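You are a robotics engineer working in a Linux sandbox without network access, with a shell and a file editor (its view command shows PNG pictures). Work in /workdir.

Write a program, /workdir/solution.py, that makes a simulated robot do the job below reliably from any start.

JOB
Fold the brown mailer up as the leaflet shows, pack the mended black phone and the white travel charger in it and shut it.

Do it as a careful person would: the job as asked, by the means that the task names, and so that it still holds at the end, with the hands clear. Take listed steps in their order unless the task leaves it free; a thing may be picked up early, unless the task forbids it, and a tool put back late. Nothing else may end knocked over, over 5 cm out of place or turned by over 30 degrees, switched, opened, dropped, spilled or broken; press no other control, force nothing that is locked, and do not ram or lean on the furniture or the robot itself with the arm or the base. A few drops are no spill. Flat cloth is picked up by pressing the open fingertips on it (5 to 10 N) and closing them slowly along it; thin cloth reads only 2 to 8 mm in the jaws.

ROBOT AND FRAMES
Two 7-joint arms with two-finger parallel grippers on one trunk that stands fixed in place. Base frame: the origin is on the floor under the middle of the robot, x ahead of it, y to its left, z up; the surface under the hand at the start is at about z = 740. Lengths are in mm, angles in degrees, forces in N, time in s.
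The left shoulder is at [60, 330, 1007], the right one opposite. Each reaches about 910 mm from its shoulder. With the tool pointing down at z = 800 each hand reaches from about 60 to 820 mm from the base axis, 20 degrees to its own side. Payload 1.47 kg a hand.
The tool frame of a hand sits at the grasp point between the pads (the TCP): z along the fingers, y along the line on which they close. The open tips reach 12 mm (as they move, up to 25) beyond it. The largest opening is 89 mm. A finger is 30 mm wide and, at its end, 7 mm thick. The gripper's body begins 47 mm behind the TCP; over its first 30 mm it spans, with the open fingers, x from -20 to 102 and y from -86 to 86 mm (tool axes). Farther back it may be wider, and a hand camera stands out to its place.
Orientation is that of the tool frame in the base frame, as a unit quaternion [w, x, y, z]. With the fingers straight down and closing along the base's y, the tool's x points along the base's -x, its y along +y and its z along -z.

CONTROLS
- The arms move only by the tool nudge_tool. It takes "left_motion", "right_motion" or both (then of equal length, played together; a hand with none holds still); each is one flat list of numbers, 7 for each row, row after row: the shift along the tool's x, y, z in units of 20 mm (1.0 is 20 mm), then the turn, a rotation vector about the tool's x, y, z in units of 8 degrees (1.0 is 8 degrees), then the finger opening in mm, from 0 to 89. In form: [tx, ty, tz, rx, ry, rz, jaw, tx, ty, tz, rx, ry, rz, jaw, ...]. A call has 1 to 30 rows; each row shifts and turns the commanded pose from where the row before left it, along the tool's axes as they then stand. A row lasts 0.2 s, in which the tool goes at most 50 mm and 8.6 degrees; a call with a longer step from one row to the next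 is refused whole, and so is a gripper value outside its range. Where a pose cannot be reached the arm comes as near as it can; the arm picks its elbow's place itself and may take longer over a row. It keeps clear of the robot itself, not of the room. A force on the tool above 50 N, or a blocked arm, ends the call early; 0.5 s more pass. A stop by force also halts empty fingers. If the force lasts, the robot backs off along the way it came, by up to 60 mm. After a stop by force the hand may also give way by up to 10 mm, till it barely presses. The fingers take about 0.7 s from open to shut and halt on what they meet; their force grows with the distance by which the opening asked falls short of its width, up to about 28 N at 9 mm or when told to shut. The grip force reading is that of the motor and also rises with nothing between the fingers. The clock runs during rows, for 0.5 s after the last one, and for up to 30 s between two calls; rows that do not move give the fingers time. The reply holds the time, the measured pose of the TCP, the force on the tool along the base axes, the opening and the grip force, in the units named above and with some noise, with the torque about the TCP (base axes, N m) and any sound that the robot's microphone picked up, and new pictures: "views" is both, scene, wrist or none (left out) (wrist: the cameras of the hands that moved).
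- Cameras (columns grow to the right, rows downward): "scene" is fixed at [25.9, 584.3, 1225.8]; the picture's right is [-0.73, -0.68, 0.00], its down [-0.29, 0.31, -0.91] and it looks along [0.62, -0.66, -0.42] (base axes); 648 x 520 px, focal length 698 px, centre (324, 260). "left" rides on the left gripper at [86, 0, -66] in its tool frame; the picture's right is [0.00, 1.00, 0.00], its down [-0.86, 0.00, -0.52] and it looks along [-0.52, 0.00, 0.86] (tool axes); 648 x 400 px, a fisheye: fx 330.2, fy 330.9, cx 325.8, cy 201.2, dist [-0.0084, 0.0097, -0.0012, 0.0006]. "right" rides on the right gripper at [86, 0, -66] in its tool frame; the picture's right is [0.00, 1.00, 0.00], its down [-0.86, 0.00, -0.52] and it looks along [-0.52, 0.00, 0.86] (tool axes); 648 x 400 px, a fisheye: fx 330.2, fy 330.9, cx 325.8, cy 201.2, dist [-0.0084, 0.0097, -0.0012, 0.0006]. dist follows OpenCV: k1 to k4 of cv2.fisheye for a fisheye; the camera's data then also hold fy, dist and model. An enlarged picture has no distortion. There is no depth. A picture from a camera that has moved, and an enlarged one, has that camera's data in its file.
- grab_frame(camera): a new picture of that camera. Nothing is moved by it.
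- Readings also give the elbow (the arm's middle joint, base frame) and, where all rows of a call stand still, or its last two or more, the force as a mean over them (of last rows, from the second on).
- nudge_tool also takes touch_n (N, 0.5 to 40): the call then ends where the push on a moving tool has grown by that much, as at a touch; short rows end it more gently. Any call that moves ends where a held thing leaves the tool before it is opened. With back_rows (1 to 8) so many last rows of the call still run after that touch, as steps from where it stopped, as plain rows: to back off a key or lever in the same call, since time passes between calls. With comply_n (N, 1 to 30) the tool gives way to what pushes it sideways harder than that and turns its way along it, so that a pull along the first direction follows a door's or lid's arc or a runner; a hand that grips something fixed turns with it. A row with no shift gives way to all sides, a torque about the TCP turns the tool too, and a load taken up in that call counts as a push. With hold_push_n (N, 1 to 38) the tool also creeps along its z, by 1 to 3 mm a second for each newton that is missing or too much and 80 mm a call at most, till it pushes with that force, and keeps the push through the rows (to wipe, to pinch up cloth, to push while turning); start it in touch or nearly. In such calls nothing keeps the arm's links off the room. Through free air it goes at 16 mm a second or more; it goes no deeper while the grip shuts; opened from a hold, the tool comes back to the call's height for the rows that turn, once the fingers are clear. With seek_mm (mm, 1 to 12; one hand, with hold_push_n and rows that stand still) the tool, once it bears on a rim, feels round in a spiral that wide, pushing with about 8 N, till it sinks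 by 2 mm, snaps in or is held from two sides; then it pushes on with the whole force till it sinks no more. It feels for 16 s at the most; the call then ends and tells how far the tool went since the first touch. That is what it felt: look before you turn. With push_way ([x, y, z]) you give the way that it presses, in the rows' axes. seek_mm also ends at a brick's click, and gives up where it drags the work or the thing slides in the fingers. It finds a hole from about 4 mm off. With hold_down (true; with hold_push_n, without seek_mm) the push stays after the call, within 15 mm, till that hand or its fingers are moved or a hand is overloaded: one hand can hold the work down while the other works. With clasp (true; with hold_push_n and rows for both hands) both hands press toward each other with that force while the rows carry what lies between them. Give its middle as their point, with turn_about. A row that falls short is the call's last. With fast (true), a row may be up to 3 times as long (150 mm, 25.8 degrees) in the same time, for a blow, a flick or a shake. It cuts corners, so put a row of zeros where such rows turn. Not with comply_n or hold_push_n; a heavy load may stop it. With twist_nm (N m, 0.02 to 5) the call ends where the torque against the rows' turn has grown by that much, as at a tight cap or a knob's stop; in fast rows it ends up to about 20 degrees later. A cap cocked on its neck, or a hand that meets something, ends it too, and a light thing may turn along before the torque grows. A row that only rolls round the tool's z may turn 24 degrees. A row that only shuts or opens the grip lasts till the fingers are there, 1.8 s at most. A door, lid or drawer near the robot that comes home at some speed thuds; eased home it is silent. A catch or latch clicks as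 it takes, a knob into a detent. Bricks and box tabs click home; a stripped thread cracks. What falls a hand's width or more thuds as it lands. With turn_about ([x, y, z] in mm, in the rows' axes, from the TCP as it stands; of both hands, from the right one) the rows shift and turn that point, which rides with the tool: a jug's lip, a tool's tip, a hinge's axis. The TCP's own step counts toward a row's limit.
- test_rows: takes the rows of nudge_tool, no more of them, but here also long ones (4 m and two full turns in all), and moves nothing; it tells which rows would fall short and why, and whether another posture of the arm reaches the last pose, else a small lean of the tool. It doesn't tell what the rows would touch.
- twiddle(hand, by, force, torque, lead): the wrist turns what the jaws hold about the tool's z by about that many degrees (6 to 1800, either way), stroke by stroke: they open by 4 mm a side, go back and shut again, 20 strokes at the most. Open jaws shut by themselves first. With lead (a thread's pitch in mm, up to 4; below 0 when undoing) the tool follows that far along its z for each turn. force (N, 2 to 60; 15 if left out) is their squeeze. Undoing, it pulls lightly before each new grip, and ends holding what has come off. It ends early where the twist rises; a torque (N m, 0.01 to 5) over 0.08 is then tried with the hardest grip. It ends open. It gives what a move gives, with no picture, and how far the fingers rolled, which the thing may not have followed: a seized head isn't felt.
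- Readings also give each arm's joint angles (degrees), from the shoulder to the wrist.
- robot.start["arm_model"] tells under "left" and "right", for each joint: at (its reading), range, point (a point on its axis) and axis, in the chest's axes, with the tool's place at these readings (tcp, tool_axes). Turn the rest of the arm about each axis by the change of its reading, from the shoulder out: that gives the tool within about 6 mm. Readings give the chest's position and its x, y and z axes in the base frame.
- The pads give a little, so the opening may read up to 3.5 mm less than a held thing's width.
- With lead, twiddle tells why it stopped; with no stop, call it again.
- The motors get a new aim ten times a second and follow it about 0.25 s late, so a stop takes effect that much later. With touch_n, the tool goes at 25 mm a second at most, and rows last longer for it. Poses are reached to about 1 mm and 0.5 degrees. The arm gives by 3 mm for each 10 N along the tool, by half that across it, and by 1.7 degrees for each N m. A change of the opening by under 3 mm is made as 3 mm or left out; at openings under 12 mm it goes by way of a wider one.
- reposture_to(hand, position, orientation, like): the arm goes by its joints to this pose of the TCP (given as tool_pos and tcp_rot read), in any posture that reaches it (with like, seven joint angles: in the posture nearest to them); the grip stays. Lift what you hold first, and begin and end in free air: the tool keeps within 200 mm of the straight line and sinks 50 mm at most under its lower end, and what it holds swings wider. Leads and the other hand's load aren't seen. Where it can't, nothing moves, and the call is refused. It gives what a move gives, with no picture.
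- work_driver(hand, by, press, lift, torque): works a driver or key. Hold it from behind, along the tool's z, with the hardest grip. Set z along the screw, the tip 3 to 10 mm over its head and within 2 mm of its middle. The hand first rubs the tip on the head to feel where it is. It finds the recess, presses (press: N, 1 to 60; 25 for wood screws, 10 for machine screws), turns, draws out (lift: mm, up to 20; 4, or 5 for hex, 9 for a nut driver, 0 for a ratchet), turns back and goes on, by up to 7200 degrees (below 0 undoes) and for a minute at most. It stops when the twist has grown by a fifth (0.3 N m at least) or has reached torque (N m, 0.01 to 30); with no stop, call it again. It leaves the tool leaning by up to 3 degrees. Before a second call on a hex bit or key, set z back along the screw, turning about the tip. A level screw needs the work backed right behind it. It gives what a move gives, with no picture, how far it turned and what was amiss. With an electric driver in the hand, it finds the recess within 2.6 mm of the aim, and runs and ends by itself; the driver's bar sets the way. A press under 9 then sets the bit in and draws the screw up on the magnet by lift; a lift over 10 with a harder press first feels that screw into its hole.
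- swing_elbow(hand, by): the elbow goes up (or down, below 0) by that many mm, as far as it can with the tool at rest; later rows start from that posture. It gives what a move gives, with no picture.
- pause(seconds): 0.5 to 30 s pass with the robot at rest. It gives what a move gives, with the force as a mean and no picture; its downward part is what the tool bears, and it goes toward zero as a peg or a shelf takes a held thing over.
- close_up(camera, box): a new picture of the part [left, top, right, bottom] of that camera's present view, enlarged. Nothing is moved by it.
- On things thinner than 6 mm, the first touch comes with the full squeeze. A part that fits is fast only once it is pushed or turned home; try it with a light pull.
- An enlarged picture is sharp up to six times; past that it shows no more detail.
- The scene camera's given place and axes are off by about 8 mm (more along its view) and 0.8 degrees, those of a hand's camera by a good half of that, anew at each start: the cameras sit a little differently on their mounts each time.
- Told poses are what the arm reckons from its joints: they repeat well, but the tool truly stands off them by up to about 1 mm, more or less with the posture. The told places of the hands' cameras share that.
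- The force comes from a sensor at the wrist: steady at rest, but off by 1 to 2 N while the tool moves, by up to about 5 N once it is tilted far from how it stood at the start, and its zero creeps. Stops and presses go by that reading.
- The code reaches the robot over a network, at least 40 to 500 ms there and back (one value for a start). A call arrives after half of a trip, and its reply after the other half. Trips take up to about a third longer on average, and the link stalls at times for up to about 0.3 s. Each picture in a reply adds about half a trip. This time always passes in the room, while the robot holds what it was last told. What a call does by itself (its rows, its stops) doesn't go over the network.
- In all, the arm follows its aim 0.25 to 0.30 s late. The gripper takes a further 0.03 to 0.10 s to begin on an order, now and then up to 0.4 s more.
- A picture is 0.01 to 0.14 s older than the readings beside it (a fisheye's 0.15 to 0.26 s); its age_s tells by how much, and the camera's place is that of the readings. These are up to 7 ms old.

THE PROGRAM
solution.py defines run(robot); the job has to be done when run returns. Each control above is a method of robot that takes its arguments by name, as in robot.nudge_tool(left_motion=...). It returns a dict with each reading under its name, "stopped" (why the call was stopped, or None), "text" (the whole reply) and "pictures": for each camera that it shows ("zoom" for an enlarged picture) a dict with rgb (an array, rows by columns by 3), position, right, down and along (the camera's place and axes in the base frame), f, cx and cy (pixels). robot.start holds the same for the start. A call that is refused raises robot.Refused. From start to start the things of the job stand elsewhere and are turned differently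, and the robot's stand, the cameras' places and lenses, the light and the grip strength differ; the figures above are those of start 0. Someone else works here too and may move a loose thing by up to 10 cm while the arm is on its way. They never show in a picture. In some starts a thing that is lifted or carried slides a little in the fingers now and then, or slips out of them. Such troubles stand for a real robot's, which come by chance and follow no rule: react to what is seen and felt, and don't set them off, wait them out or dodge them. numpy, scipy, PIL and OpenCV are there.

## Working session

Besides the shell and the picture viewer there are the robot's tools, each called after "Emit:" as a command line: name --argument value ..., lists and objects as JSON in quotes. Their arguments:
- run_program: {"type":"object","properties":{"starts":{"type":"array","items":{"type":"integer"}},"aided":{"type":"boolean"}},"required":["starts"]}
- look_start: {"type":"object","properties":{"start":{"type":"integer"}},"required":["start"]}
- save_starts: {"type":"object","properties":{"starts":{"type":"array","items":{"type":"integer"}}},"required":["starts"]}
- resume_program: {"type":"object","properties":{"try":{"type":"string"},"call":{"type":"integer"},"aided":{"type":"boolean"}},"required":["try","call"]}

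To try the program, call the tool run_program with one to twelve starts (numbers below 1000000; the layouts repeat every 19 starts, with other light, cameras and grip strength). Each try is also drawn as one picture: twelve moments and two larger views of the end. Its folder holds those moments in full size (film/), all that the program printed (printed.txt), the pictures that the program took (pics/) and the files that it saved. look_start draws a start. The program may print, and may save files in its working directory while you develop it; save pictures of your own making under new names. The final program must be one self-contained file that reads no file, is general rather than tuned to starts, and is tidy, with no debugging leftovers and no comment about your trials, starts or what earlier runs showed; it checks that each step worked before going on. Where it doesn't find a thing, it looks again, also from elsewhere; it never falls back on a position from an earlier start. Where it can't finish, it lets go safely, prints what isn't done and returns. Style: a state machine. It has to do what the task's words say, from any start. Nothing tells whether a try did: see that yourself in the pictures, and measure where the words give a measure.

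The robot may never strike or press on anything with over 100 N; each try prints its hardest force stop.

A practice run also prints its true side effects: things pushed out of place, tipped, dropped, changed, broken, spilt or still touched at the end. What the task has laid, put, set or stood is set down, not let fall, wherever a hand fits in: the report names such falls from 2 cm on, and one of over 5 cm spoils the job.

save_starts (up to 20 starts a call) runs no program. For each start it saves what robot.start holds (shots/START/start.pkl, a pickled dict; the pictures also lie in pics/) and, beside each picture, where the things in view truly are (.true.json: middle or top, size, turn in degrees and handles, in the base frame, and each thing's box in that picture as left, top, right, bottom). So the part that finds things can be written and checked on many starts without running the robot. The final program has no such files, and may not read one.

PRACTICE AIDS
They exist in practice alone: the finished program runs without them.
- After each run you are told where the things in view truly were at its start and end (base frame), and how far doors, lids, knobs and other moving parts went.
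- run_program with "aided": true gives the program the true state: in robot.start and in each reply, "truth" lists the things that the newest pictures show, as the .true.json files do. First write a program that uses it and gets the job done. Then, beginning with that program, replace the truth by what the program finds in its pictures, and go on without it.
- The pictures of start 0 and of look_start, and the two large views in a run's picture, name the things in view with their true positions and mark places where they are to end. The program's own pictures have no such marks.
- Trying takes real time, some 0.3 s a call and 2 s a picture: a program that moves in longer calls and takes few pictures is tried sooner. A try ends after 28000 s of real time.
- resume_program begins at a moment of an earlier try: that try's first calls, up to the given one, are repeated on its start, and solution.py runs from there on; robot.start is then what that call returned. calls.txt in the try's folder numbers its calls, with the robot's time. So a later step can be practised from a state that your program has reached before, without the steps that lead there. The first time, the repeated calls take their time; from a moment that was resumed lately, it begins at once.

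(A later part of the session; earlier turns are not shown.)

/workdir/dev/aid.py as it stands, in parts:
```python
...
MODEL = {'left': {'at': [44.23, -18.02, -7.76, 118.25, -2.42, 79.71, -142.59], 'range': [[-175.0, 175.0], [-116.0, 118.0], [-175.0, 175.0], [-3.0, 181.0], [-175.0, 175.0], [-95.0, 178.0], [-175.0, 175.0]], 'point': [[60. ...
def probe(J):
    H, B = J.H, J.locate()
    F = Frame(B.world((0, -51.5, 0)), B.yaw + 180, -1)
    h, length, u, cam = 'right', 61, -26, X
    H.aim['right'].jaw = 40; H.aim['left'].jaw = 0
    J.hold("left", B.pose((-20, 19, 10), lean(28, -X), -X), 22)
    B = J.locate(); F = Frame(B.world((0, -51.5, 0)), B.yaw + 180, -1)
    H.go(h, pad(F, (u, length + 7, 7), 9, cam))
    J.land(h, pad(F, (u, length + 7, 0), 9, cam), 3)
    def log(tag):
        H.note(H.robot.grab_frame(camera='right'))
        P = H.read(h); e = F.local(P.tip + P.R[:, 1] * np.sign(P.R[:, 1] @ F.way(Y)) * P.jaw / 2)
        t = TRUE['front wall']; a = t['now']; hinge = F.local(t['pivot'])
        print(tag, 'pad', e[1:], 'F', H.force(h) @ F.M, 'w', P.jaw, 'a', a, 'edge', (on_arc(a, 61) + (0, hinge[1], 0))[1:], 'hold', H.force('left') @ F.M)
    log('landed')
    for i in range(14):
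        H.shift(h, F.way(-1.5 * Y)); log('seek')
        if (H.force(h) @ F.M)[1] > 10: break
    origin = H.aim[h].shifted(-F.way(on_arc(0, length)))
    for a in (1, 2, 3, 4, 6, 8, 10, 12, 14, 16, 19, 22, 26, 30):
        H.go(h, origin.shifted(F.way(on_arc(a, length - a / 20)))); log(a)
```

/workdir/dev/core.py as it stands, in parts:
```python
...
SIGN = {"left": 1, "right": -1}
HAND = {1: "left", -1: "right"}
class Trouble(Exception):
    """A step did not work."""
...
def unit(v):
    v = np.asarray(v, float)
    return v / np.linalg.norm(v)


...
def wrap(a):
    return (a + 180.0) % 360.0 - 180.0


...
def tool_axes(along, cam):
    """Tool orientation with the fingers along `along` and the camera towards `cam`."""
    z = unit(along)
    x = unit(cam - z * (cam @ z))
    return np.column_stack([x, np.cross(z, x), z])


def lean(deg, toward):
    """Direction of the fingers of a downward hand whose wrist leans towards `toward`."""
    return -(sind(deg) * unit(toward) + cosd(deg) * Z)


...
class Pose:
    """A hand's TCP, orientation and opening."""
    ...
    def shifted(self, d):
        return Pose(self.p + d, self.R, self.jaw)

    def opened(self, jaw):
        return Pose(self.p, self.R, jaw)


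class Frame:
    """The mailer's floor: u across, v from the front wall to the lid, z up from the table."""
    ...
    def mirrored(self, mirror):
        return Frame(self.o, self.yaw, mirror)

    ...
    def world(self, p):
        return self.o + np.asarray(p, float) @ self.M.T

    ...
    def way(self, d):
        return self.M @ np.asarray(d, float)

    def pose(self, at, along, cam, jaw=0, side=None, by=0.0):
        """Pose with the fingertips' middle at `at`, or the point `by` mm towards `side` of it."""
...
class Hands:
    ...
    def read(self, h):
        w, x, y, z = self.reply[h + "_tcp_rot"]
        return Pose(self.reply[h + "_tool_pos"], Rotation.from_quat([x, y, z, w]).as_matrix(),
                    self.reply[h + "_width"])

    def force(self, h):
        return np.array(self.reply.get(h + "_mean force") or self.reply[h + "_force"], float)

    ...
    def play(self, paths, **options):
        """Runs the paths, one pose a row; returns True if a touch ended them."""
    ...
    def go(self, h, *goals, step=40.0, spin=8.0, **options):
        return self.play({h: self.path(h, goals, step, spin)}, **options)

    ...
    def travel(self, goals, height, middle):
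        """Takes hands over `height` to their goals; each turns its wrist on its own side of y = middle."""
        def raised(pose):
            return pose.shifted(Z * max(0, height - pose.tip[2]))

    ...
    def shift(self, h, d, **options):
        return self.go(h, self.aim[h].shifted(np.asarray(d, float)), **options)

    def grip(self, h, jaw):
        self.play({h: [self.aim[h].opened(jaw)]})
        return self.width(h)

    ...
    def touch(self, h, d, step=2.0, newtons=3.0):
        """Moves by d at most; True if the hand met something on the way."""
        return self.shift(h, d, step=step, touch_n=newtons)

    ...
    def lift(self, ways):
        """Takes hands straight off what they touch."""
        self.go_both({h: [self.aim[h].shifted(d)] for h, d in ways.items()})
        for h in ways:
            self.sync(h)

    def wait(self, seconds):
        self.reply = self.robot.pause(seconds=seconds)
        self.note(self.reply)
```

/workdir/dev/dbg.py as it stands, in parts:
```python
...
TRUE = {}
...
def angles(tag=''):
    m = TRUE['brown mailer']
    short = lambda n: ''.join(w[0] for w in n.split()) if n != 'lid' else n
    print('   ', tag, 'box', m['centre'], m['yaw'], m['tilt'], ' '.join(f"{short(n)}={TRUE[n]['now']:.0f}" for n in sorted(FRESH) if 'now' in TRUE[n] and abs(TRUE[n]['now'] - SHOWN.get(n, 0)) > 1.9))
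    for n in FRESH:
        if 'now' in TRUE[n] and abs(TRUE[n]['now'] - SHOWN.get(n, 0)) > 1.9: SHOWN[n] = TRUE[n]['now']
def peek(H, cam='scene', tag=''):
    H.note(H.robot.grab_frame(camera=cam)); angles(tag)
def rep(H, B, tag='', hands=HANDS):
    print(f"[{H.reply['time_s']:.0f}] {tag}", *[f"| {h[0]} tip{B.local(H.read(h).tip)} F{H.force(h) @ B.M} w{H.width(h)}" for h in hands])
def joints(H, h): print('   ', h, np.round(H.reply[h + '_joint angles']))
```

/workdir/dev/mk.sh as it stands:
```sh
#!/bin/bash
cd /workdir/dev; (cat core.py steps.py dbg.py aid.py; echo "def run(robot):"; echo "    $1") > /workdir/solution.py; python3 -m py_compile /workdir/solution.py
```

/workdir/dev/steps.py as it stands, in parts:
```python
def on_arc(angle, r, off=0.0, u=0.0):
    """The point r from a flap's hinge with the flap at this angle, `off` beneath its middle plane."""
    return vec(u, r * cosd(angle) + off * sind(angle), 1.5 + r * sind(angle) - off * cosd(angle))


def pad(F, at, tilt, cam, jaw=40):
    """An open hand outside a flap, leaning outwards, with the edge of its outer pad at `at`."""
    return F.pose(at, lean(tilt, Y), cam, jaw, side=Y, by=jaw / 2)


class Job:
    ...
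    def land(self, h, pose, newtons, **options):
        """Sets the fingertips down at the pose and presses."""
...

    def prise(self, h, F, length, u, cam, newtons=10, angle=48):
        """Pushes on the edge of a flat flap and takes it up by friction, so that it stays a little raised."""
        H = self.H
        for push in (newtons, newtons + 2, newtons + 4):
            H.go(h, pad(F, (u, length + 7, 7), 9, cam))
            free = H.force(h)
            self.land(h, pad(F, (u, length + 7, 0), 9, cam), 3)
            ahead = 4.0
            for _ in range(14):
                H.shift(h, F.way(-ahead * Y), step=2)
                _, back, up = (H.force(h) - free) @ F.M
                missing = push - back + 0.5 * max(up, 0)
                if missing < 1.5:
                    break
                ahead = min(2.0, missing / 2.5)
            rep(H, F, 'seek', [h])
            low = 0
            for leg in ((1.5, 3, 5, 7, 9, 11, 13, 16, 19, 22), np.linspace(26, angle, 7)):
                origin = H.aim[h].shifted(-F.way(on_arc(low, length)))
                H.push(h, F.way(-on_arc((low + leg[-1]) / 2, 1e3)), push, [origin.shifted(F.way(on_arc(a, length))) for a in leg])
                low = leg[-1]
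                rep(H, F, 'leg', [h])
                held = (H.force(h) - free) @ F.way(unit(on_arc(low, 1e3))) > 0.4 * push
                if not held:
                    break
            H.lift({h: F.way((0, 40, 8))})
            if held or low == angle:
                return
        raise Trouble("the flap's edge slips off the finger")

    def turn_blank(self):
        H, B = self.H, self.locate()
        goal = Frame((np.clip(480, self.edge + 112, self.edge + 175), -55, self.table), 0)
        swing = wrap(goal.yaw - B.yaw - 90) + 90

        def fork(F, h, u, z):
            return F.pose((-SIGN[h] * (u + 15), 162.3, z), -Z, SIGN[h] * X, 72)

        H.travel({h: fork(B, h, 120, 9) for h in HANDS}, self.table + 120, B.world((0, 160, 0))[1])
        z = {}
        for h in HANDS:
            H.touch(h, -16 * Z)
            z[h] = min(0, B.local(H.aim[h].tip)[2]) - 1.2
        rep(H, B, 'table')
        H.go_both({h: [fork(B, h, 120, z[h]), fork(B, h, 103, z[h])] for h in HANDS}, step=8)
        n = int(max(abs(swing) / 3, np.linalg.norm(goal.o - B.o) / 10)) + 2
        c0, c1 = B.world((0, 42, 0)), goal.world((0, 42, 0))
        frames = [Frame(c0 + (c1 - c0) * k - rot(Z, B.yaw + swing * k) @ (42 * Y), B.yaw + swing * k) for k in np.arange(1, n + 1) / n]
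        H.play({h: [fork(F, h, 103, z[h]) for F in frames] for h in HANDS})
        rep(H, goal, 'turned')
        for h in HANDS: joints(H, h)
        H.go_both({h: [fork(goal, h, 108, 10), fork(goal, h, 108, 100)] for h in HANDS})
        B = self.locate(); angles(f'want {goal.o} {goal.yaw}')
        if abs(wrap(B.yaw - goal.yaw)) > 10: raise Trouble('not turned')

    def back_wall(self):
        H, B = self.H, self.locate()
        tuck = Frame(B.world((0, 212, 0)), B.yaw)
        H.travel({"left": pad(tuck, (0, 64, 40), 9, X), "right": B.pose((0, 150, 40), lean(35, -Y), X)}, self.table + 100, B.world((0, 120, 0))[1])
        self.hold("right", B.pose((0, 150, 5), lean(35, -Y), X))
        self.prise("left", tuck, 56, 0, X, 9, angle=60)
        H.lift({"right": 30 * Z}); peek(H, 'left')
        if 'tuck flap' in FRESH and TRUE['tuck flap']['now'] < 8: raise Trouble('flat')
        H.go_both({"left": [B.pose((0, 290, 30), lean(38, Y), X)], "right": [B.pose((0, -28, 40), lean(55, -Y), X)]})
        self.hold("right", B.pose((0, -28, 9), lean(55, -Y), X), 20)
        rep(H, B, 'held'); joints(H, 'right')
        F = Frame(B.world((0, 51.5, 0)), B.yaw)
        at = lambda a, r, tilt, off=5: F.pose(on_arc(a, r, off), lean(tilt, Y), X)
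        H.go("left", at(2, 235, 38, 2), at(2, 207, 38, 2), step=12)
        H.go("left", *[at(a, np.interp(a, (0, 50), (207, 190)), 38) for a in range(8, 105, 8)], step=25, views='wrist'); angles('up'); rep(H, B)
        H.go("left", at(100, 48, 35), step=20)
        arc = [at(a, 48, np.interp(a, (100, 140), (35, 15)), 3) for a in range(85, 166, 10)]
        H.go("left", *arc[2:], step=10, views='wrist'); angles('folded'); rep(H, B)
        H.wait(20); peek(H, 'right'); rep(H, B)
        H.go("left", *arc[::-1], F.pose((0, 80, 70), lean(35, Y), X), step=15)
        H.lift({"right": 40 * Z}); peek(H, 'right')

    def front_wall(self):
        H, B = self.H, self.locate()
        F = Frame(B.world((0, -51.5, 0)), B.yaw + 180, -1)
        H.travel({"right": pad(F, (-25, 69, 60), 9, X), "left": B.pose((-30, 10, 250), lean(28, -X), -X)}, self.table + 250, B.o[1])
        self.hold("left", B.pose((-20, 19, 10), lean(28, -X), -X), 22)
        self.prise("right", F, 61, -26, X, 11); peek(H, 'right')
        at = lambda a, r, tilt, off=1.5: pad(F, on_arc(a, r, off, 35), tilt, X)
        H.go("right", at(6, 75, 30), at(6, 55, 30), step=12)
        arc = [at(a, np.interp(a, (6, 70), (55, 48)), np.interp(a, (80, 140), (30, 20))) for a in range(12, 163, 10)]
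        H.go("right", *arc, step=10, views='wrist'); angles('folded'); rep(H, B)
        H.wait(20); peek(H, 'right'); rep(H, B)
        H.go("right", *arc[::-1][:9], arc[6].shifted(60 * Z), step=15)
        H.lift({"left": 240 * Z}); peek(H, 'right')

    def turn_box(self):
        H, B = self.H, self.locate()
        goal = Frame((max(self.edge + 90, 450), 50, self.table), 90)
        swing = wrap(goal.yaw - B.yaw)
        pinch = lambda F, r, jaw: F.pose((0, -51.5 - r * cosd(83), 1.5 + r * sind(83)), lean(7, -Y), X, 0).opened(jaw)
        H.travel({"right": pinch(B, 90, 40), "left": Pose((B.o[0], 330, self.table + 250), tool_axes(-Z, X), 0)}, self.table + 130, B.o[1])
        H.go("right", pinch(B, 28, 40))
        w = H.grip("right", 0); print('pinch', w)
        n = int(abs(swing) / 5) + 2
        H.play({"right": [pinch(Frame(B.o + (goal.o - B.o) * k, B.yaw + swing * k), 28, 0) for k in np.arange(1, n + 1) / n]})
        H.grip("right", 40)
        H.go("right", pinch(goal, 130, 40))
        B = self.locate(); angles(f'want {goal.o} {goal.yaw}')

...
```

```bash
cd /workdir/dev; python3 - <<'E'
s=open('aid.py').read()
open('aid.py','w').write(s[:s.index('def probe')])
s=open('steps.py').read()
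a=s.index("    def prise(");b=s.index("    def turn_blank(")
s=s[:a]+'''    def prise(self, h, F, length, u, cam, newtons=9, angle=48):
        """Pushes on the edge of a flat flap and takes it up by friction, so that it stays a little raised."""
        H = self.H
        for _ in range(3):
            H.go(h, pad(F, (u, length + 7, 7), 9, cam))
            free = H.force(h)
            self.land(h, pad(F, (u, length + 7, 0), 9, cam), 3)
            ahead = 7.0
            for _ in range(10):
                H.shift(h, F.way(-ahead * Y), step=2)
                _, back, up = (H.force(h) - free) @ F.M
                missing = newtons - back + 0.3 * max(up, 0)
                if missing < 1.5:
                    break
                ahead = min(3.0, missing / 2)
            rep(H, F, 'seek', [h])
            origin = H.aim[h].shifted(-F.way(on_arc(0, length)))
            arc = [origin.shifted(F.way(on_arc(a, length - a / 30))) for a in np.arange(3, angle + 3, 3)]
            H.play({h: arc[:8]})
            rep(H, F, 'leg', [h])
            held = (H.force(h) - free) @ F.way(unit(on_arc(22, 1e3))) > 0.35 * newtons
            if held:
                H.play({h: arc[8:]})
            H.lift({h: F.way((0, 40, 8))})
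            if held:
                return
        raise Trouble("the flap's edge slips off the finger")

'''+s[b:]
s=s.replace('F, 61, -26, X, 11)','F, 61, -26, X)').replace('tuck, 56, 0, X, 9, angle=60','tuck, 56, 0, X, 8, angle=60')
a=s.index("    def turn_box(")
s=s[:a]+'''    def pinch_pose(self, B, h, z, jaw):
        return B.mirrored(SIGN[h]).pose((0, -51.5, z), lean(12, X), X).opened(jaw)

    def pinch(self, B, h, other):
        """One hand takes the front wall and holds the mailer down; the other goes to `other`."""
        H = self.H
        H.travel({h: self.pinch_pose(B, h, 90, 60), HAND[-SIGN[h]]: other}, self.table + 130, B.o[1])
        H.go(h, self.pinch_pose(B, h, 28, 60))
        w = H.grip(h, 0); print('pinch', w); rep(H, B)
        if not 0.8 < w < 6:
            raise Trouble("the fingers missed the front wall")

    def press(self, h):
        self.H.touch(h, -6 * Z, step=1, newtons=4)

    def unpinch(self, h):
        self.H.grip(h, 45)
        self.H.lift({h: 100 * Z})

    def turn_box(self):
        H, B = self.H, self.locate()
        goal = Frame((max(self.edge + 90, 450), 0, self.table), 90)
        swing = wrap(goal.yaw - B.yaw)
        self.pinch(B, "left", Pose((B.o[0], -330, self.table + 150), tool_axes(-Z, X), 0))
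        n = int(abs(swing) / 5) + 2
        H.play({"left": [self.pinch_pose(Frame(B.o + (goal.o - B.o) * k, B.yaw + swing * k), "left", 28, 0) for k in np.arange(1, n + 1) / n]})
        self.press("left")
        B = self.locate(); angles(f'want {goal.o} {goal.yaw}'); rep(H, B); joints(H, 'left')

    def ears(self, h):
        H, B = self.H, self.locate()
        S = B.mirrored(SIGN[h])
        at = lambda u, v, z=17: S.pose((u, v, z), lean(55, X), -Y)
        if h == 'left':
            self.pinch(B, 'right', at(180, -100, 80)); self.press('right'); B = self.locate(); S = B.mirrored(SIGN[h])
        else:
            H.travel({h: at(180, -100, 80)}, self.table + 130, B.o[1])
        for w, far in ((-1, 94), (1, 108)):
            sweep = [at(*p) for p in ((118, far * w), (122, 55 * w), (113, 32 * w), (98, 15 * w), (80, 12 * w), (57, 20 * w))]
            H.go(h, at(175, far * w, 40), sweep[0], step=30)
            H.go(h, *sweep[1:], step=10, views='wrist'); angles('poked'); rep(H, S)
            H.wait(3)
            H.go(h, sweep[4], at(100, 30 * w), at(175, 30 * w, 40), step=14, views='wrist'); angles('rest')
        behind = lambda u, v: S.pose((u, v, 42), lean(60, (1, 0.3, 0)), -Y)
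        H.go(h, behind(175, 95), behind(70, 95), step=30)
        H.go(h, behind(70, 66), step=8, views='wrist'); angles('nudged'); rep(H, S)
        H.wait(3)
        H.go(h, behind(70, 90), behind(175, 95), step=30, views='wrist'); angles('rest'); joints(H, h)

    def right_ears(self):
        self.ears("right")
        self.unpinch("left")

    def left_ears(self):
        self.ears("left")

    def side_wall(self, h):
        H, B = self.H, self.locate()
        S = B.mirrored(SIGN[h])
        top = Frame(S.world((153, 0, 0)), B.yaw - 90 * SIGN[h], SIGN[h])
        holder = HAND[-SIGN[h]]
        if h == 'right':
            self.pinch(B, holder, pad(top, (25, 70, 40), 9, X)); self.press(holder); B = self.locate(); S = B.mirrored(SIGN[h])
        else:
            H.travel({h: pad(top, (25, 70, 40), 9, X)}, self.table + 130, B.o[1])
        top = Frame(S.world((153, 0, 0)), B.yaw - 90 * SIGN[h], SIGN[h])
        F = Frame(S.world((88.3, 0, 0)), top.yaw, SIGN[h])
        self.prise(h, top, 62, 25, X, newtons=7, angle=50); peek(H, h)
        at = lambda v, z, tilt, jaw=40: pad(F, (0, v, z), tilt, X, jaw)
        H.go(h, at(150, 6, 30), at(120, 6, 30), step=12)
        H.go(h, *[at(*on_arc(a, np.interp(a, (5, 60), (120, 108)), 1.5)[1:], 30) for a in range(10, 111, 10)], step=20, views='wrist'); angles('up'); rep(H, S)
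        H.go(h, at(0, 110, 30), at(60, 125, 30), at(110, 125, 25), step=20, views='wrist'); angles('rest')
        inner = lambda u, z, tilt, jaw: S.pose((u, 0, z), lean(tilt, X), -Y, jaw, side=-X, by=jaw / 2)
        H.go(h, inner(185, 110, 25, 50), inner(180, 72, 25, 50), step=20)
        for p in ((140, 85, 25, 50), (95, 100, 25, 50), (65, 92, 25, 50), (48, 68, 25, 48), (48, 46, 12, 43), (60, 30, 0, 31), (74, 26, 0, 17), (81, 26, 0, 7)):
            H.go(h, inner(*p), step=8, views='wrist'); angles(p); rep(H, S, '', [h])
        print(H.grip(h, 0)); peek(H, h)
        H.grip(h, 50); peek(H, h)
        H.lift({h: 110 * Z}); peek(H, h)
        self.unpinch(holder)

    def right_wall(self):
        self.side_wall("right")

    def left_wall(self):
        self.side_wall("left")
'''
open('steps.py','w').write(s)
E
grep -n "grab_frame" ../runs/028_start11/calls.txt | tail -5;  ./mk.sh "attempt(begin(robot),'turn_box','right_ears','left_ears','left_wall','right_wall')"
```

```text
91:91 158.8 s grab_frame
95:95 186.7 s grab_frame
98:98 192.0 s grab_frame
99:99 192.2 s grab_frame
109:109 211.5 s grab_frame
```

Emit:
resume_program --try "028_start11" --call 98 --aided true

```text
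start 11: the program ran to its end; ended at 204 s after 8 calls; force stops 0; side effects: parcel lid is still touched; picture: runs/030_start11/film.png
truly, at the start (base frame, mm): brown mailer middle [493.0, -6.0, 741.0], turned -90.0 degrees; mended black phone middle [528.0, -349.0, 748.0], turned -25.0 degrees; brown mailer inside top [497.0, -6.0, 743.0], turned -90.0 degrees; white travel charger middle [544.0, 284.0, 751.0], turned 104.0 degrees; brown mailer right back ear middle [573.0, -113.0, 741.0], turned to 0.0 degrees (shut 90.0, open 0.0); brown mailer right inner wall middle [492.0, -191.0, 741.0], turned to -0.0 degrees (shut 90.0, open 0.0); brown mailer right lid wing middle [655.0, -106.0, 741.0], turned to 0.0 degrees (shut 90.0, open 0.0); brown mailer right wall top middle [492.0, -158.0, 741.0], turned to -0.0 degrees (shut 90.0, open 0.0); brown mailer right outer wall middle [492.0, -125.0, 741.0], turned to -0.0 degrees (shut 90.0, open 0.0); brown mailer left front ear middle [413.0, 102.0, 741.0], turned to -0.0 degrees (shut 90.0, open 0.0); brown mailer lid middle [655.0, -6.0, 741.0], turned to -0.0 degrees (shut 90.0, open 0.0); brown mailer back wall middle [575.0, -6.0, 741.0], turned to -0.0 degrees (shut 90.0, open 0.0); brown mailer left outer wall middle [494.0, 114.0, 741.0], turned to -0.0 degrees (shut 90.0, open 0.0); brown mailer front wall middle [411.0, -5.0, 741.0], turned to 0.0 degrees (shut 90.0, open 0.0); brown mailer right front ear middle [412.0, -113.0, 741.0], turned to -0.0 degrees (shut 90.0, open 0.0); brown mailer left wall top middle [494.0, 147.0, 741.0], turned to -0.0 degrees (shut 90.0, open 0.0)
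truly, at the end (base frame, mm): brown mailer middle [491.0, -183.0, 741.0], turned -9.0 degrees; mended black phone middle [528.0, -349.0, 748.0], turned -25.0 degrees; brown mailer inside top [492.0, -179.0, 743.0], turned -9.0 degrees; white travel charger middle [544.0, 284.0, 751.0], turned 104.0 degrees; brown mailer back wall middle [498.0, -141.0, 771.0], turned to 106.1 degrees (shut 90.0, open 0.0); brown mailer lid middle [496.0, -155.0, 850.0], turned to -9.3 degrees (shut 90.0, open 0.0); brown mailer left back ear middle [397.0, -113.0, 773.0], turned to -31.2 degrees (shut 90.0, open 0.0); brown mailer left lid wing middle [398.0, -139.0, 850.0], turned to 0.1 degrees (shut 90.0, open 0.0); brown mailer right back ear middle [603.0, -147.0, 773.0], turned to -29.9 degrees (shut 90.0, open 0.0); brown mailer right lid wing middle [594.0, -171.0, 850.0], turned to 0.1 degrees (shut 90.0, open 0.0); brown mailer front wall middle [482.0, -237.0, 772.0], turned to 85.4 degrees (shut 90.0, open 0.0); brown mailer left outer wall middle [374.0, -164.0, 742.0], turned to 0.0 degrees (shut 90.0, open 0.0); brown mailer tuck flap middle [492.0, -176.0, 921.0], turned to 27.7 degrees (shut 90.0, open 0.0); brown mailer right outer wall middle [608.0, -203.0, 742.0], turned to 0.0 degrees (shut 90.0, open 0.0); brown mailer right front ear middle [587.0, -257.0, 770.0], turned to -9.2 degrees (shut 90.0, open 0.0); brown mailer left front ear middle [376.0, -223.0, 770.0], turned to -9.2 degrees (shut 90.0, open 0.0)
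truly, parts that move: brown mailer right back ear turns from 90 (shut) to 0 (open) degrees: 0 at the start, -32.2 to 0 on the way, -29.9 at the end; brown mailer right inner wall turns from 90 (shut) to 0 (open) degrees: -0 at the start, -0 to -0 on the way, -0 at the end; brown mailer right lid wing turns from 90 (shut) to 0 (open) degrees: 0 at the start, 0 to 0.1 on the way, 0.1 at the end; brown mailer right wall top turns from 90 (shut) to 0 (open) degrees: -0 at the start, -0 to -0 on the way, -0 at the end; brown mailer right outer wall turns from 90 (shut) to 0 (open) degrees: -0 at the start, -0 to 0.2 on the way, 0 at the end; brown mailer left front ear turns from 90 (shut) to 0 (open) degrees: -0 at the start, -21.3 to 0.1 on the way, -9.2 at the end; brown mailer lid turns from 90 (shut) to 0 (open) degrees: -0 at the start, -13.4 to -0 on the way, -9.3 at the end; brown mailer back wall turns from 90 (shut) to 0 (open) degrees: -0 at the start, -0 to 117.9 on the way, 106.1 at the end
== turn_box t=192
pinch 0.0
[204]  | l tip[ -0.8 -51.6  27.9] F[0.3 0.1 1.2] w0.0 | r tip[   0.3 -282.2  126.1] F[-0.1 -0.2 -0. ] w0.0
TROUBLE the fingers missed the front wall
[204]  | l tip[-14.8  82.9  27.9] F[0.3 0.1 1.2] w0.0 | r tip[  22.4 -144.7  126.1] F[-0.1 -0.2 -0. ] w0.0
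     box [491.0, -183.0, 741.0] -9.0 0 bw=106 fw=85 lbe=-31 lfe=-9 lid=-9 rbe=-30 rfe=-9 tf=28
    left [39. 46.  4. 79.  5. 64. 39.]
    right [ -2.  -2.   2. 132.  -0.  49.   0.]
```

```bash
cd /workdir/dev; sed -i 's/other}, self.table + 130, B.o\[1\])/other}, self.table + (245 if abs(B.yaw) < 45 else 130), B.o[1])/' steps.py; ./mk.sh "attempt(begin(robot),'turn_box','right_ears','left_ears','left_wall','right_wall')"
```

```text
(no output)
```

Emit:
resume_program --try "028_start11" --call 98 --aided true

```text
start 11: the program ran to its end; ended at 413 s after 126 calls; force stops 0; side effects: none; picture: runs/031_start11/film.png
truly, at the start (base frame, mm): brown mailer middle [493.0, -6.0, 741.0], turned -90.0 degrees; mended black phone middle [528.0, -349.0, 748.0], turned -25.0 degrees; brown mailer inside top [497.0, -6.0, 743.0], turned -90.0 degrees; white travel charger middle [544.0, 284.0, 751.0], turned 104.0 degrees; brown mailer right back ear middle [573.0, -113.0, 741.0], turned to 0.0 degrees (shut 90.0, open 0.0); brown mailer right inner wall middle [492.0, -191.0, 741.0], turned to -0.0 degrees (shut 90.0, open 0.0); brown mailer right lid wing middle [655.0, -106.0, 741.0], turned to 0.0 degrees (shut 90.0, open 0.0); brown mailer right wall top middle [492.0, -158.0, 741.0], turned to -0.0 degrees (shut 90.0, open 0.0); brown mailer right outer wall middle [492.0, -125.0, 741.0], turned to -0.0 degrees (shut 90.0, open 0.0); brown mailer left front ear middle [413.0, 102.0, 741.0], turned to -0.0 degrees (shut 90.0, open 0.0); brown mailer lid middle [655.0, -6.0, 741.0], turned to -0.0 degrees (shut 90.0, open 0.0); brown mailer back wall middle [575.0, -6.0, 741.0], turned to -0.0 degrees (shut 90.0, open 0.0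); brown mailer left outer wall middle [494.0, 114.0, 741.0], turned to -0.0 degrees (shut 90.0, open 0.0); brown mailer front wall middle [411.0, -5.0, 741.0], turned to 0.0 degrees (shut 90.0, open 0.0); brown mailer right front ear middle [412.0, -113.0, 741.0], turned to -0.0 degrees (shut 90.0, open 0.0); brown mailer left wall top middle [494.0, 147.0, 741.0], turned to -0.0 degrees (shut 90.0, open 0.0)
truly, at the end (base frame, mm): brown mailer middle [448.0, -1.0, 741.0], turned 90.0 degrees; mended black phone middle [528.0, -349.0, 748.0], turned -25.0 degrees; brown mailer inside top [444.0, -1.0, 743.0], turned 90.0 degrees; white travel charger middle [544.0, 284.0, 751.0], turned 104.0 degrees; brown mailer left lid wing middle [381.0, -100.0, 851.0], turned to 1.3 degrees (shut 90.0, open 0.0); brown mailer left inner wall middle [448.0, -104.0, 814.0], turned to 36.9 degrees (shut 90.0, open 0.0); brown mailer tuck flap middle [375.0, -1.0, 925.0], turned to 27.6 degrees (shut 90.0, open 0.0); brown mailer left wall top middle [448.0, -128.0, 792.0], turned to 53.5 degrees (shut 90.0, open 0.0); brown mailer lid middle [381.0, -1.0, 851.0], turned to -11.5 degrees (shut 90.0, open 0.0); brown mailer front wall middle [502.0, -2.0, 772.0], turned to 86.3 degrees (shut 90.0, open 0.0); brown mailer left front ear middle [479.0, -88.0, 772.0], turned to 86.5 degrees (shut 90.0, open 0.0); brown mailer right inner wall middle [449.0, 102.0, 814.0], turned to 36.1 degrees (shut 90.0, open 0.0); brown mailer left outer wall middle [448.0, -109.0, 765.0], turned to 50.3 degrees (shut 90.0, open 0.0); brown mailer right front ear middle [480.0, 84.0, 772.0], turned to 87.4 degrees (shut 90.0, open 0.0); brown mailer right lid wing middle [382.0, 98.0, 851.0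], turned to 1.2 degrees (shut 90.0, open 0.0); brown mailer back wall middle [395.0, -1.0, 772.0], turned to 86.9 degrees (shut 90.0, open 0.0)
truly, parts that move: brown mailer right back ear turns from 90 (shut) to 0 (open) degrees: 0 at the start, -29.9 to 153.1 on the way, 87.5 at the end; brown mailer right inner wall turns from 90 (shut) to 0 (open) degrees: -0 at the start, -0 to 68.1 on the way, 36.1 at the end; brown mailer right lid wing turns from 90 (shut) to 0 (open) degrees: 0 at the start, 0 to 1.3 on the way, 1.2 at the end; brown mailer right wall top turns from 90 (shut) to 0 (open) degrees: -0 at the start, -1.1 to 99.2 on the way, 53.7 at the end; brown mailer right outer wall turns from 90 (shut) to 0 (open) degrees: -0 at the start, -0 to 90.4 on the way, 50.3 at the end; brown mailer left front ear turns from 90 (shut) to 0 (open) degrees: -0 at the start, -9.2 to 151.3 on the way, 86.5 at the end; brown mailer lid turns from 90 (shut) to 0 (open) degrees: -0 at the start, -13.1 to -0 on the way, -11.5 at the end; brown mailer back wall turns from 90 (shut) to 0 (open) degrees: -0 at the start, -0 to 92.7 on the way, 86.9 at the end
rfe=90 riw=34 row=90 rwt=12
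[340]  | l tip[87.4  0.1 81.8] F[ 1.9 -0.2  1.3] w50.0
    (48, 68, 25, 48) box [450.0, -2.0, 742.0] 90.0 0 riw=42 rwt=47
[342]  | l tip[69.  -0.2 58.1] F[1.4 0.1 2.4] w46.6
    (48, 46, 12, 43) box [450.0, -2.0, 741.0] 90.0 0 rwt=76
[343]  | l tip[68.1  0.4 41.9] F[1.  0.7 2.5] w43.3
    (60, 30, 0, 31) box [450.0, -2.0, 742.0] 90.0 0 riw=45 rwt=99
[344]  | l tip[74.8  0.4 31.2] F[0.3 0.1 3.3] w31.1
    (74, 26, 0, 17) box [450.0, -1.0, 741.0] 90.0 0 riw=62
[346]  | l tip[80.5 -0.1 28.7] F[-1.4  0.9  5.3] w20.7
    (81, 26, 0, 7) box [450.0, -1.0, 741.0] 90.0 0 riw=68 rwt=94
[347]  | l tip[81.2 -0.2 28.6] F[-1.1  1.2  6.3] w20.0
20.0
     box [450.0, -1.0, 741.0] 90.0 0 
     box [450.0, -1.0, 742.0] 90.0 0 riw=54 row=88 rwt=86
     box [450.0, -1.0, 742.0] 90.0 0 rbe=88 rfe=88 riw=36 row=51 rwt=54
== right_wall t=354
pinch 3.0
[366]  | l tip[ -0.3 -49.9  27.6] F[ 0.2 -0.   0.4] w3.0 | r tip[-203.2  -25.    42.7] F[-0.1  0.   0. ] w40.0
[377] seek | r tip[25.6 38.8  3.8] F[0.9 7.5 3.4] w41.1
[380] leg | r tip[25.1 33.  27.2] F[0.1 6.8 1.1] w41.1
     box [449.0, -1.0, 742.0] 90.0 0 bw=87 liw=16
    up box [448.0, -1.0, 742.0] 90.0 0 lfe=89 liw=36 low=89 lwt=11
[389]  | l tip[  0.8 -51.7  27.5] F[-0.8  0.4  1.6] w3.0 | r tip[ 34.9  -0.3 113.8] F[0.3 1.2 1.2] w40.0
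    rest box [449.0, -1.0, 742.0] 90.0 0 lfe=86 liw=17 low=42 lwt=1
    (140, 85, 25, 50) box [449.0, -1.0, 742.0] 90.0 0 low=60
[395]  | r tip[162.6  -0.7  74.5] F[0.4 0.4 0. ] w50.0
    (95, 100, 25, 50) box [448.0, -1.0, 742.0] 90.0 0 lfe=89 liw=22 low=82 lwt=4
[397]  | r tip[117.5  -0.3  89. ] F[ 0.3  0.1 -0.1] w50.0
    (65, 92, 25, 50) box [448.0, -1.0, 742.0] 90.0 0 liw=35 low=90 lwt=12
[399]  | r tip[87.6 -0.5 81.8] F[1.9 0.2 0.5] w50.0
    (48, 68, 25, 48) box [448.0, -1.0, 742.0] 90.0 0 liw=45 lwt=44
[400]  | r tip[69.5 -0.4 58.2] F[1.4 0.5 2. ] w46.6
    (48, 46, 12, 43) box [449.0, -1.0, 742.0] 90.0 0 lwt=73
[402]  | r tip[68.3 -0.3 41.3] F[-0.1  0.2  1.5] w43.3
    (60, 30, 0, 31) box [449.0, -1.0, 742.0] 90.0 0 lwt=98
[403]  | r tip[74.6 -0.4 31. ] F[0.  0.3 2. ] w31.8
    (74, 26, 0, 17) box [449.0, -1.0, 741.0] 90.0 0 liw=63
[404]  | r tip[80.3 -0.6 28.9] F[-1.4  1.6  6.2] w20.4
    (81, 26, 0, 7) box [448.0, -2.0, 741.0] 90.0 0 liw=68 lwt=94
[406]  | r tip[81.3 -1.  28.7] F[-2.8  1.1  5.7] w19.6
19.6
     box [449.0, -2.0, 741.0] 90.0 0 
     box [449.0, -1.0, 742.0] 90.0 0 liw=56 low=88 lwt=86
     box [448.0, -1.0, 742.0] 90.0 0 lfe=86 liw=37 lwt=54
```

```bash
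cd /workdir/runs/031_start11; head -48 printed.txt | cut -c1-170; awk '$2>325 && $2<356' calls.txt | tr '\n' ';'; ls pics | grep png | tail -32 | tr '\n' ' '
```

```text
== turn_box t=192
pinch 3.0
[206]  | l tip[  0.4 -51.6  27.9] F[-0.2 -0.2  1.1] w3.0 | r tip[   0.1 -282.   125.5] F[-0.1 -0.1 -0.1] w0.0
    want [450.   0. 740.] 90 box [450.0, -1.0, 742.0] 90.0 0 bw=78 fw=90 lbe=-31 lfe=-9 lid=-13 rbe=-30 rfe=-9
[212]  | l tip[  0.8 -51.8  27.6] F[ 0.1 -0.1  1.1] w3.0 | r tip[-328.8  -40.1  125.5] F[-0.1  0.2  0.1] w0.0
    left [ 43.  26.  -9. 116.  25.  34. 105.]
== right_ears t=212
    poked box [451.0, -1.0, 742.0] 90.0 0 lfe=151
[224]  | l tip[ -0.7 -52.3  28.1] F[-1.2 -0.1  0.1] w3.0 | r tip[ 56.5 -18.2  17.9] F[1.  1.5 0.3] w0.0
    rest box [451.0, -1.0, 742.0] 90.0 0 lfe=86
    poked box [450.0, -1.0, 742.0] 89.0 0 bw=85 lbe=152
[236]  | l tip[ -0.7 -51.4  27.7] F[-1.1  1.2  0.2] w3.3 | r tip[55.9 21.4 17.9] F[1.  0.4 0.6] w0.0
    rest box [450.0, -1.0, 742.0] 90.0 0 bw=83 lbe=87
    nudged box [451.0, -1.0, 742.0] 90.0 0 bw=93 lid=-11
[247]  | l tip[ -0.8 -51.8  27.8] F[-0.1 -0.1  0.8] w3.0 | r tip[69.1 67.5 43.2] F[0.3 1.6 0.4] w0.0
    rest box [450.0, -1.0, 742.0] 90.0 0 
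    right [ -9.   3.   2. 164.  91.  59. -83.]
== left_ears t=255
pinch 3.0
[269]  | l tip[ 179.4 -100.    80.1] F[0.7 0.8 0.8] w0.0 | r tip[ -0.2 -50.7  28.1] F[-0.1  0.2  0. ] w3.0
    poked box [450.0, -1.0, 742.0] 90.0 0 bw=89 rfe=153
[276]  | l tip[ 55.5 -19.   16.3] F[1.1 1.8 0.4] w0.0 | r tip[ -0.1 -51.9  28.3] F[-1.  -0.4  0. ] w3.0
    rest box [450.0, -1.0, 742.0] 90.0 0 rfe=88
    poked box [449.0, -2.0, 742.0] 90.0 0 bw=86 rbe=153
[288]  | l tip[55.4 20.8 17.2] F[1.  0.5 0.6] w0.0 | r tip[ -0.  -51.2  27.8] F[-0.7  0.9 -0.2] w3.3
    rest box [450.0, -1.0, 742.0] 90.0 0 rbe=88
    nudged box [450.0, -1.0, 742.0] 90.0 0 bw=93
[299]  | l tip[68.2 66.3 40.9] F[0.7 1.3 0.5] w0.0 | r tip[ -0.2 -51.8  27.9] F[ 0.2 -0.1 -0.1] w3.0
    rest box [450.0, -1.0, 742.0] 90.0 0 
    left [ -8.   3.   1. 164.  92.  59. -84.]
== left_wall t=304
[319] seek | l tip[25.5 39.6  3.6] F[-0.3  6.7  4.1] w41.1
[321] leg | l tip[24.9 33.2 27.7] F[0.  5.9 1.7] w41.1
     box [450.0, -1.0, 742.0] 90.0 0 bw=90 riw=15
    up box [450.0, -2.0, 742.0] 90.0 0 rbe=90 rfe=90 riw=34 row=90 rwt=11 tf=28
[330]  | l tip[ 35.8   0.9 114.3] F[1.  0.5 1.1] w40.0 | r tip[  0.1 -51.4  28. ] F[-0.6  0.5 -0.3] w3.0
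    rest box [450.0, -1.0, 742.0] 90.0 0 rbe=88 rfe=88 riw=17 row=43 rwt=1
    (140, 85, 25, 50) box [450.0, -2.0, 742.0] 90.0 0 row=60
[336]  | l tip[162.3  -0.4  74.1] F[0.4 0.5 0.2] w50.0
    (95, 100, 25, 50) box [450.0, -2.0, 742.0] 90.0 0 riw=20 row=82 rwt=3
[339]  | l tip[117.9   0.1  89.5] F[0.6 0.3 0.4] w50.0
    (65, 92, 25, 50) box [450.0, -2.0, 742.0] 90.0 0 rbe=90 rfe=90 riw=34 row=90 rwt=12
[340]  | l tip[87.4  0.1 81.8] F[ 1.9 -0.2  1.3] w50.0
    (48, 68, 25, 48) box [450.0, -2.0, 742.0] 90.0 0 riw=42 rwt=47
[342]  | l tip[69.  -0.2 58.1] F[1.4 0.1 2.4] w46.6
    (48, 46, 12, 43) box [450.0, -2.0, 741.0] 90.0 0 rwt=76
[343]  | l tip[68.1  0.4 41.9] F[1.  0.7 2.5] w43.3
    (60, 30, 0, 31) box [450.0, -2.0, 742.0] 90.0 0 riw=45 rwt=99
164 327.0 s nudge_tool;165 330.3 s nudge_tool;166 332.9 s nudge_tool;167 334.6 s nudge_tool;168 336.5 s nudge_tool;169 338.6 s nudge_tool;170 340.1 s nudge_tool;171 341.8 s nudge_tool;172 343.0 s nudge_tool;173 344.1 s nudge_tool;174 345.6 s nudge_tool;175 347.2 s nudge_tool;176 348.1 s nudge_tool;177 348.2 s grab_frame;178 350.0 s nudge_tool;179 350.1 s grab_frame;180 351.5 s nudge_tool;181 351.6 s grab_frame;182 353.0 s nudge_tool;183 354.4 s nudge_tool;184 354.6 s grab_frame;181_left.png 183_scene.png 199_left.png 201_left.png 202_left.png 204_left.png 205_left.png 207_left.png 208_left.png 209_left.png 210_left.png 211_left.png 212_left.png 214_left.png 216_left.png 218_left.png 221_scene.png 229_scene.png 241_right.png 243_right.png 245_right.png 247_right.png 248_right.png 249_right.png 250_right.png 251_right.png 252_right.png 253_right.png 254_right.png 256_right.png 258_right.png 261_right.png 
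```

```bash
cd /workdir/dev; cat >> aid.py <<'E'
def probe(J):
    H, B = J.H, J.locate(); h = 'left'
    H.aim['right'].jaw = 0; H.aim['left'].jaw = 40
    S = B.mirrored(SIGN[h])
    inner = lambda u, z, tilt, jaw: S.pose((u, 0, z), lean(tilt, X), -Y, jaw, side=-X, by=jaw / 2)
    H.go(h, inner(185, 110, 25, 50), inner(180, 72, 25, 50), step=20)
    H.go(h, *[inner(*p) for p in ((140, 85, 25, 50), (95, 100, 25, 50), (65, 92, 25, 50), (48, 68, 25, 48), (48, 46, 12, 43))], step=10)
    for p in ((58, 28, 0, 33), (60, 12, 0, 31), (66, 11, 0, 24), (72, 11, 0, 17), (78, 11, 0, 10), (83, 11, 0, 4)):
        H.go(h, inner(*p), step=8, views='wrist'); angles(p); rep(H, S); print(H.reply['left_grasp_force'])
    print(H.grip(h, 0)); peek(H, h); rep(H, S)
    H.grip(h, 40); peek(H, h)
    H.lift({h: 110 * Z}); peek(H, h)
E
./mk.sh "probe(begin(robot))"
```

```text
(no output)
```

Emit:
resume_program --try "031_start11" --call 166 --aided true

```text
start 11: the program ran to its end; ended at 356 s after 15 calls; force stops 0; side effects: parcel front is still touched; picture: runs/032_start11/film.png
truly, at the start (base frame, mm): brown mailer middle [493.0, -6.0, 741.0], turned -90.0 degrees; mended black phone middle [528.0, -349.0, 748.0], turned -25.0 degrees; brown mailer inside top [497.0, -6.0, 743.0], turned -90.0 degrees; white travel charger middle [544.0, 284.0, 751.0], turned 104.0 degrees; brown mailer right back ear middle [573.0, -113.0, 741.0], turned to 0.0 degrees (shut 90.0, open 0.0); brown mailer right inner wall middle [492.0, -191.0, 741.0], turned to -0.0 degrees (shut 90.0, open 0.0); brown mailer right lid wing middle [655.0, -106.0, 741.0], turned to 0.0 degrees (shut 90.0, open 0.0); brown mailer right wall top middle [492.0, -158.0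, 741.0], turned to -0.0 degrees (shut 90.0, open 0.0); brown mailer right outer wall middle [492.0, -125.0, 741.0], turned to -0.0 degrees (shut 90.0, open 0.0); brown mailer left front ear middle [413.0, 102.0, 741.0], turned to -0.0 degrees (shut 90.0, open 0.0); brown mailer lid middle [655.0, -6.0, 741.0], turned to -0.0 degrees (shut 90.0, open 0.0); brown mailer back wall middle [575.0, -6.0, 741.0], turned to -0.0 degrees (shut 90.0, open 0.0); brown mailer left outer wall middle [494.0, 114.0, 741.0], turned to -0.0 degrees (shut 90.0, open 0.0); brown mailer front wall middle [411.0, -5.0, 741.0], turned to 0.0 degrees (shut 90.0, open 0.0); brown mailer right front ear middle [412.0, -113.0, 741.0], turned to -0.0 degrees (shut 90.0, open 0.0); brown mailer left wall top middle [494.0, 147.0, 741.0], turned to -0.0 degrees (shut 90.0, open 0.0)
truly, at the end (base frame, mm): brown mailer middle [450.0, -1.0, 742.0], turned 90.0 degrees; mended black phone middle [528.0, -349.0, 748.0], turned -25.0 degrees; brown mailer inside top [446.0, -1.0, 743.0], turned 90.0 degrees; white travel charger middle [544.0, 284.0, 751.0], turned 104.0 degrees; brown mailer front wall middle [502.0, -1.0, 772.0], turned to 89.8 degrees (shut 90.0, open 0.0); brown mailer right lid wing middle [387.0, 98.0, 851.0], turned to 1.3 degrees (shut 90.0, open 0.0); brown mailer right wall top middle [450.0, 84.0, 803.0], turned to 75.0 degrees (shut 90.0, open 0.0); brown mailer left front ear middle [479.0, -88.0, 771.0], turned to 86.4 degrees (shut 90.0, open 0.0); brown mailer right front ear middle [479.0, 84.0, 771.0], turned to 89.5 degrees (shut 90.0, open 0.0); brown mailer right inner wall middle [450.0, 80.0, 775.0], turned to 104.1 degrees (shut 90.0, open 0.0); brown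 mailer back wall middle [398.0, -2.0, 772.0], turned to 89.2 degrees (shut 90.0, open 0.0); brown mailer right outer wall middle [450.0, 87.0, 772.0], turned to 89.7 degrees (shut 90.0, open 0.0); brown mailer lid middle [387.0, -2.0, 851.0], turned to -11.3 degrees (shut 90.0, open 0.0); brown mailer tuck flap middle [384.0, -2.0, 926.0], turned to 27.7 degrees (shut 90.0, open 0.0); brown mailer left back ear middle [421.0, -88.0, 771.0], turned to 86.7 degrees (shut 90.0, open 0.0); brown mailer right back ear middle [420.0, 84.0, 771.0], turned to 89.5 degrees (shut 90.0, open 0.0)
truly, parts that move: brown mailer right back ear turns from 90 (shut) to 0 (open) degrees: 0 at the start, -29.9 to 153.1 on the way, 89.5 at the end; brown mailer right inner wall turns from 90 (shut) to 0 (open) degrees: -0 at the start, -0 to 109.5 on the way, 104.1 at the end; brown mailer right lid wing turns from 90 (shut) to 0 (open) degrees: 0 at the start, 0 to 1.3 on the way, 1.3 at the end; brown mailer right wall top turns from 90 (shut) to 0 (open) degrees: -0 at the start, -1.1 to 99 on the way, 75 at the end; brown mailer right outer wall turns from 90 (shut) to 0 (open) degrees: -0 at the start, -0 to 90.4 on the way, 89.7 at the end; brown mailer left front ear turns from 90 (shut) to 0 (open) degrees: -0 at the start, -9.2 to 151.3 on the way, 86.4 at the end; brown mailer lid turns from 90 (shut) to 0 (open) degrees: -0 at the start, -13.1 to -0 on the way, -11.3 at the end; brown mailer back wall turns from 90 (shut) to 0 (open) degrees: -0 at the start, -0 to 92.7 on the way, 89.2 at the end
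    (58, 28, 0, 33) box [450.0, -1.0, 742.0] 90.0 0 bw=89 fw=90 lbe=87 lfe=86 lid=-11 rbe=90 rfe=90 riw=44 row=90 rwt=99
[340]  | l tip[74.6 -0.2 28.1] F[-0.9 -0.6  1.2] w33.7 | r tip[  1.  -51.1  28.1] F[ 0.3  0.6 -0.1] w3.0
1.0
    (60, 12, 0, 31) box [450.0, -1.0, 742.0] 90.0 0 riw=57
[342]  | l tip[75.7  0.2 12.7] F[-1.1  0.   2.2] w30.7 | r tip[  0.4 -51.6  28. ] F[0.6 0.2 0.2] w3.0
0.9
    (66, 11, 0, 24) box [450.0, -1.0, 741.0] 90.0 0 riw=64
[342]  | l tip[78.   0.2 11.7] F[-1.3  0.8  3.1] w26.3 | r tip[  0.2 -51.8  27.8] F[ 0.4 -0.8  0. ] w3.0
5.7
    (72, 11, 0, 17) box [450.0, -1.0, 742.0] 90.0 0 riw=87 rwt=81
[344]  | l tip[80.8 -0.1 12.1] F[0.  0.6 3.8] w20.4 | r tip[  0.2 -51.9  28. ] F[-0.7 -0.9 -0.3] w3.0
8.7
    (78, 11, 0, 10) box [450.0, -2.0, 742.0] 90.0 0 riw=107 rwt=70
[345]  | l tip[84.5 -0.  12.2] F[1.9 0.6 3.5] w11.1 | r tip[ -0.  -51.8  28. ] F[-1.4 -1.   0. ] w3.0
3.8
    (83, 11, 0, 4) box [450.0, -2.0, 742.0] 90.0 0 riw=110
[347]  | l tip[85.8 -0.3 12.2] F[0.  0.7 3.1] w9.2 | r tip[ -0.  -51.9  28.1] F[-1.2 -1.2  0.2] w3.0
13.2
9.2
     box [450.0, -2.0, 742.0] 90.0 0 
[353]  | l tip[85.9 -0.2 12.2] F[0.2 0.8 3.3] w9.2 | r tip[  0.2 -51.7  28.1] F[-1.  -1.   0.1] w3.0
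     box [450.0, -1.0, 742.0] 90.0 0 riw=105 rwt=74
     box [450.0, -1.0, 742.0] 90.0 0 tf=28
```

```bash
cd /workdir/dev; tail -8 ../runs/032_start11/calls.txt | tr '\n' ';'; python3 - <<'E'
s=open('aid.py').read()
s=s[:s.index('def probe')]+'''def probe(J):
    H, B = J.H, J.locate(); h = 'left'
    H.aim['right'].jaw = 0; H.aim['left'].jaw = 0
    S = B.mirrored(SIGN[h])
    for i in range(3):
        H.shift(h, -2 * Z, views='wrist'); angles('down'); rep(H, S)
    H.grip(h, 30); peek(H, h)
    H.lift({h: 80 * Z}); peek(H, h)
    H.go(h, S.pose((84, 0, 75), -Z, -Y, 0))
    H.touch(h, -14 * Z); peek(H, h); rep(H, S)
    for i in range(4):
        H.shift(h, -1.5 * Z, views='wrist'); angles('press'); rep(H, S)
    H.lift({h: 40 * Z}); peek(H, h)
    print({k: v for k, v in TRUE['right inner wall'].items()})
'''
open('aid.py','w').write(s)
E
./mk.sh "probe(begin(robot))"
```

```text
174 345.4 s nudge_tool;175 346.9 s nudge_tool;176 352.7 s nudge_tool;177 352.8 s grab_frame;178 353.9 s nudge_tool;179 354.1 s grab_frame;180 355.4 s nudge_tool;181 355.5 s grab_frame;
```

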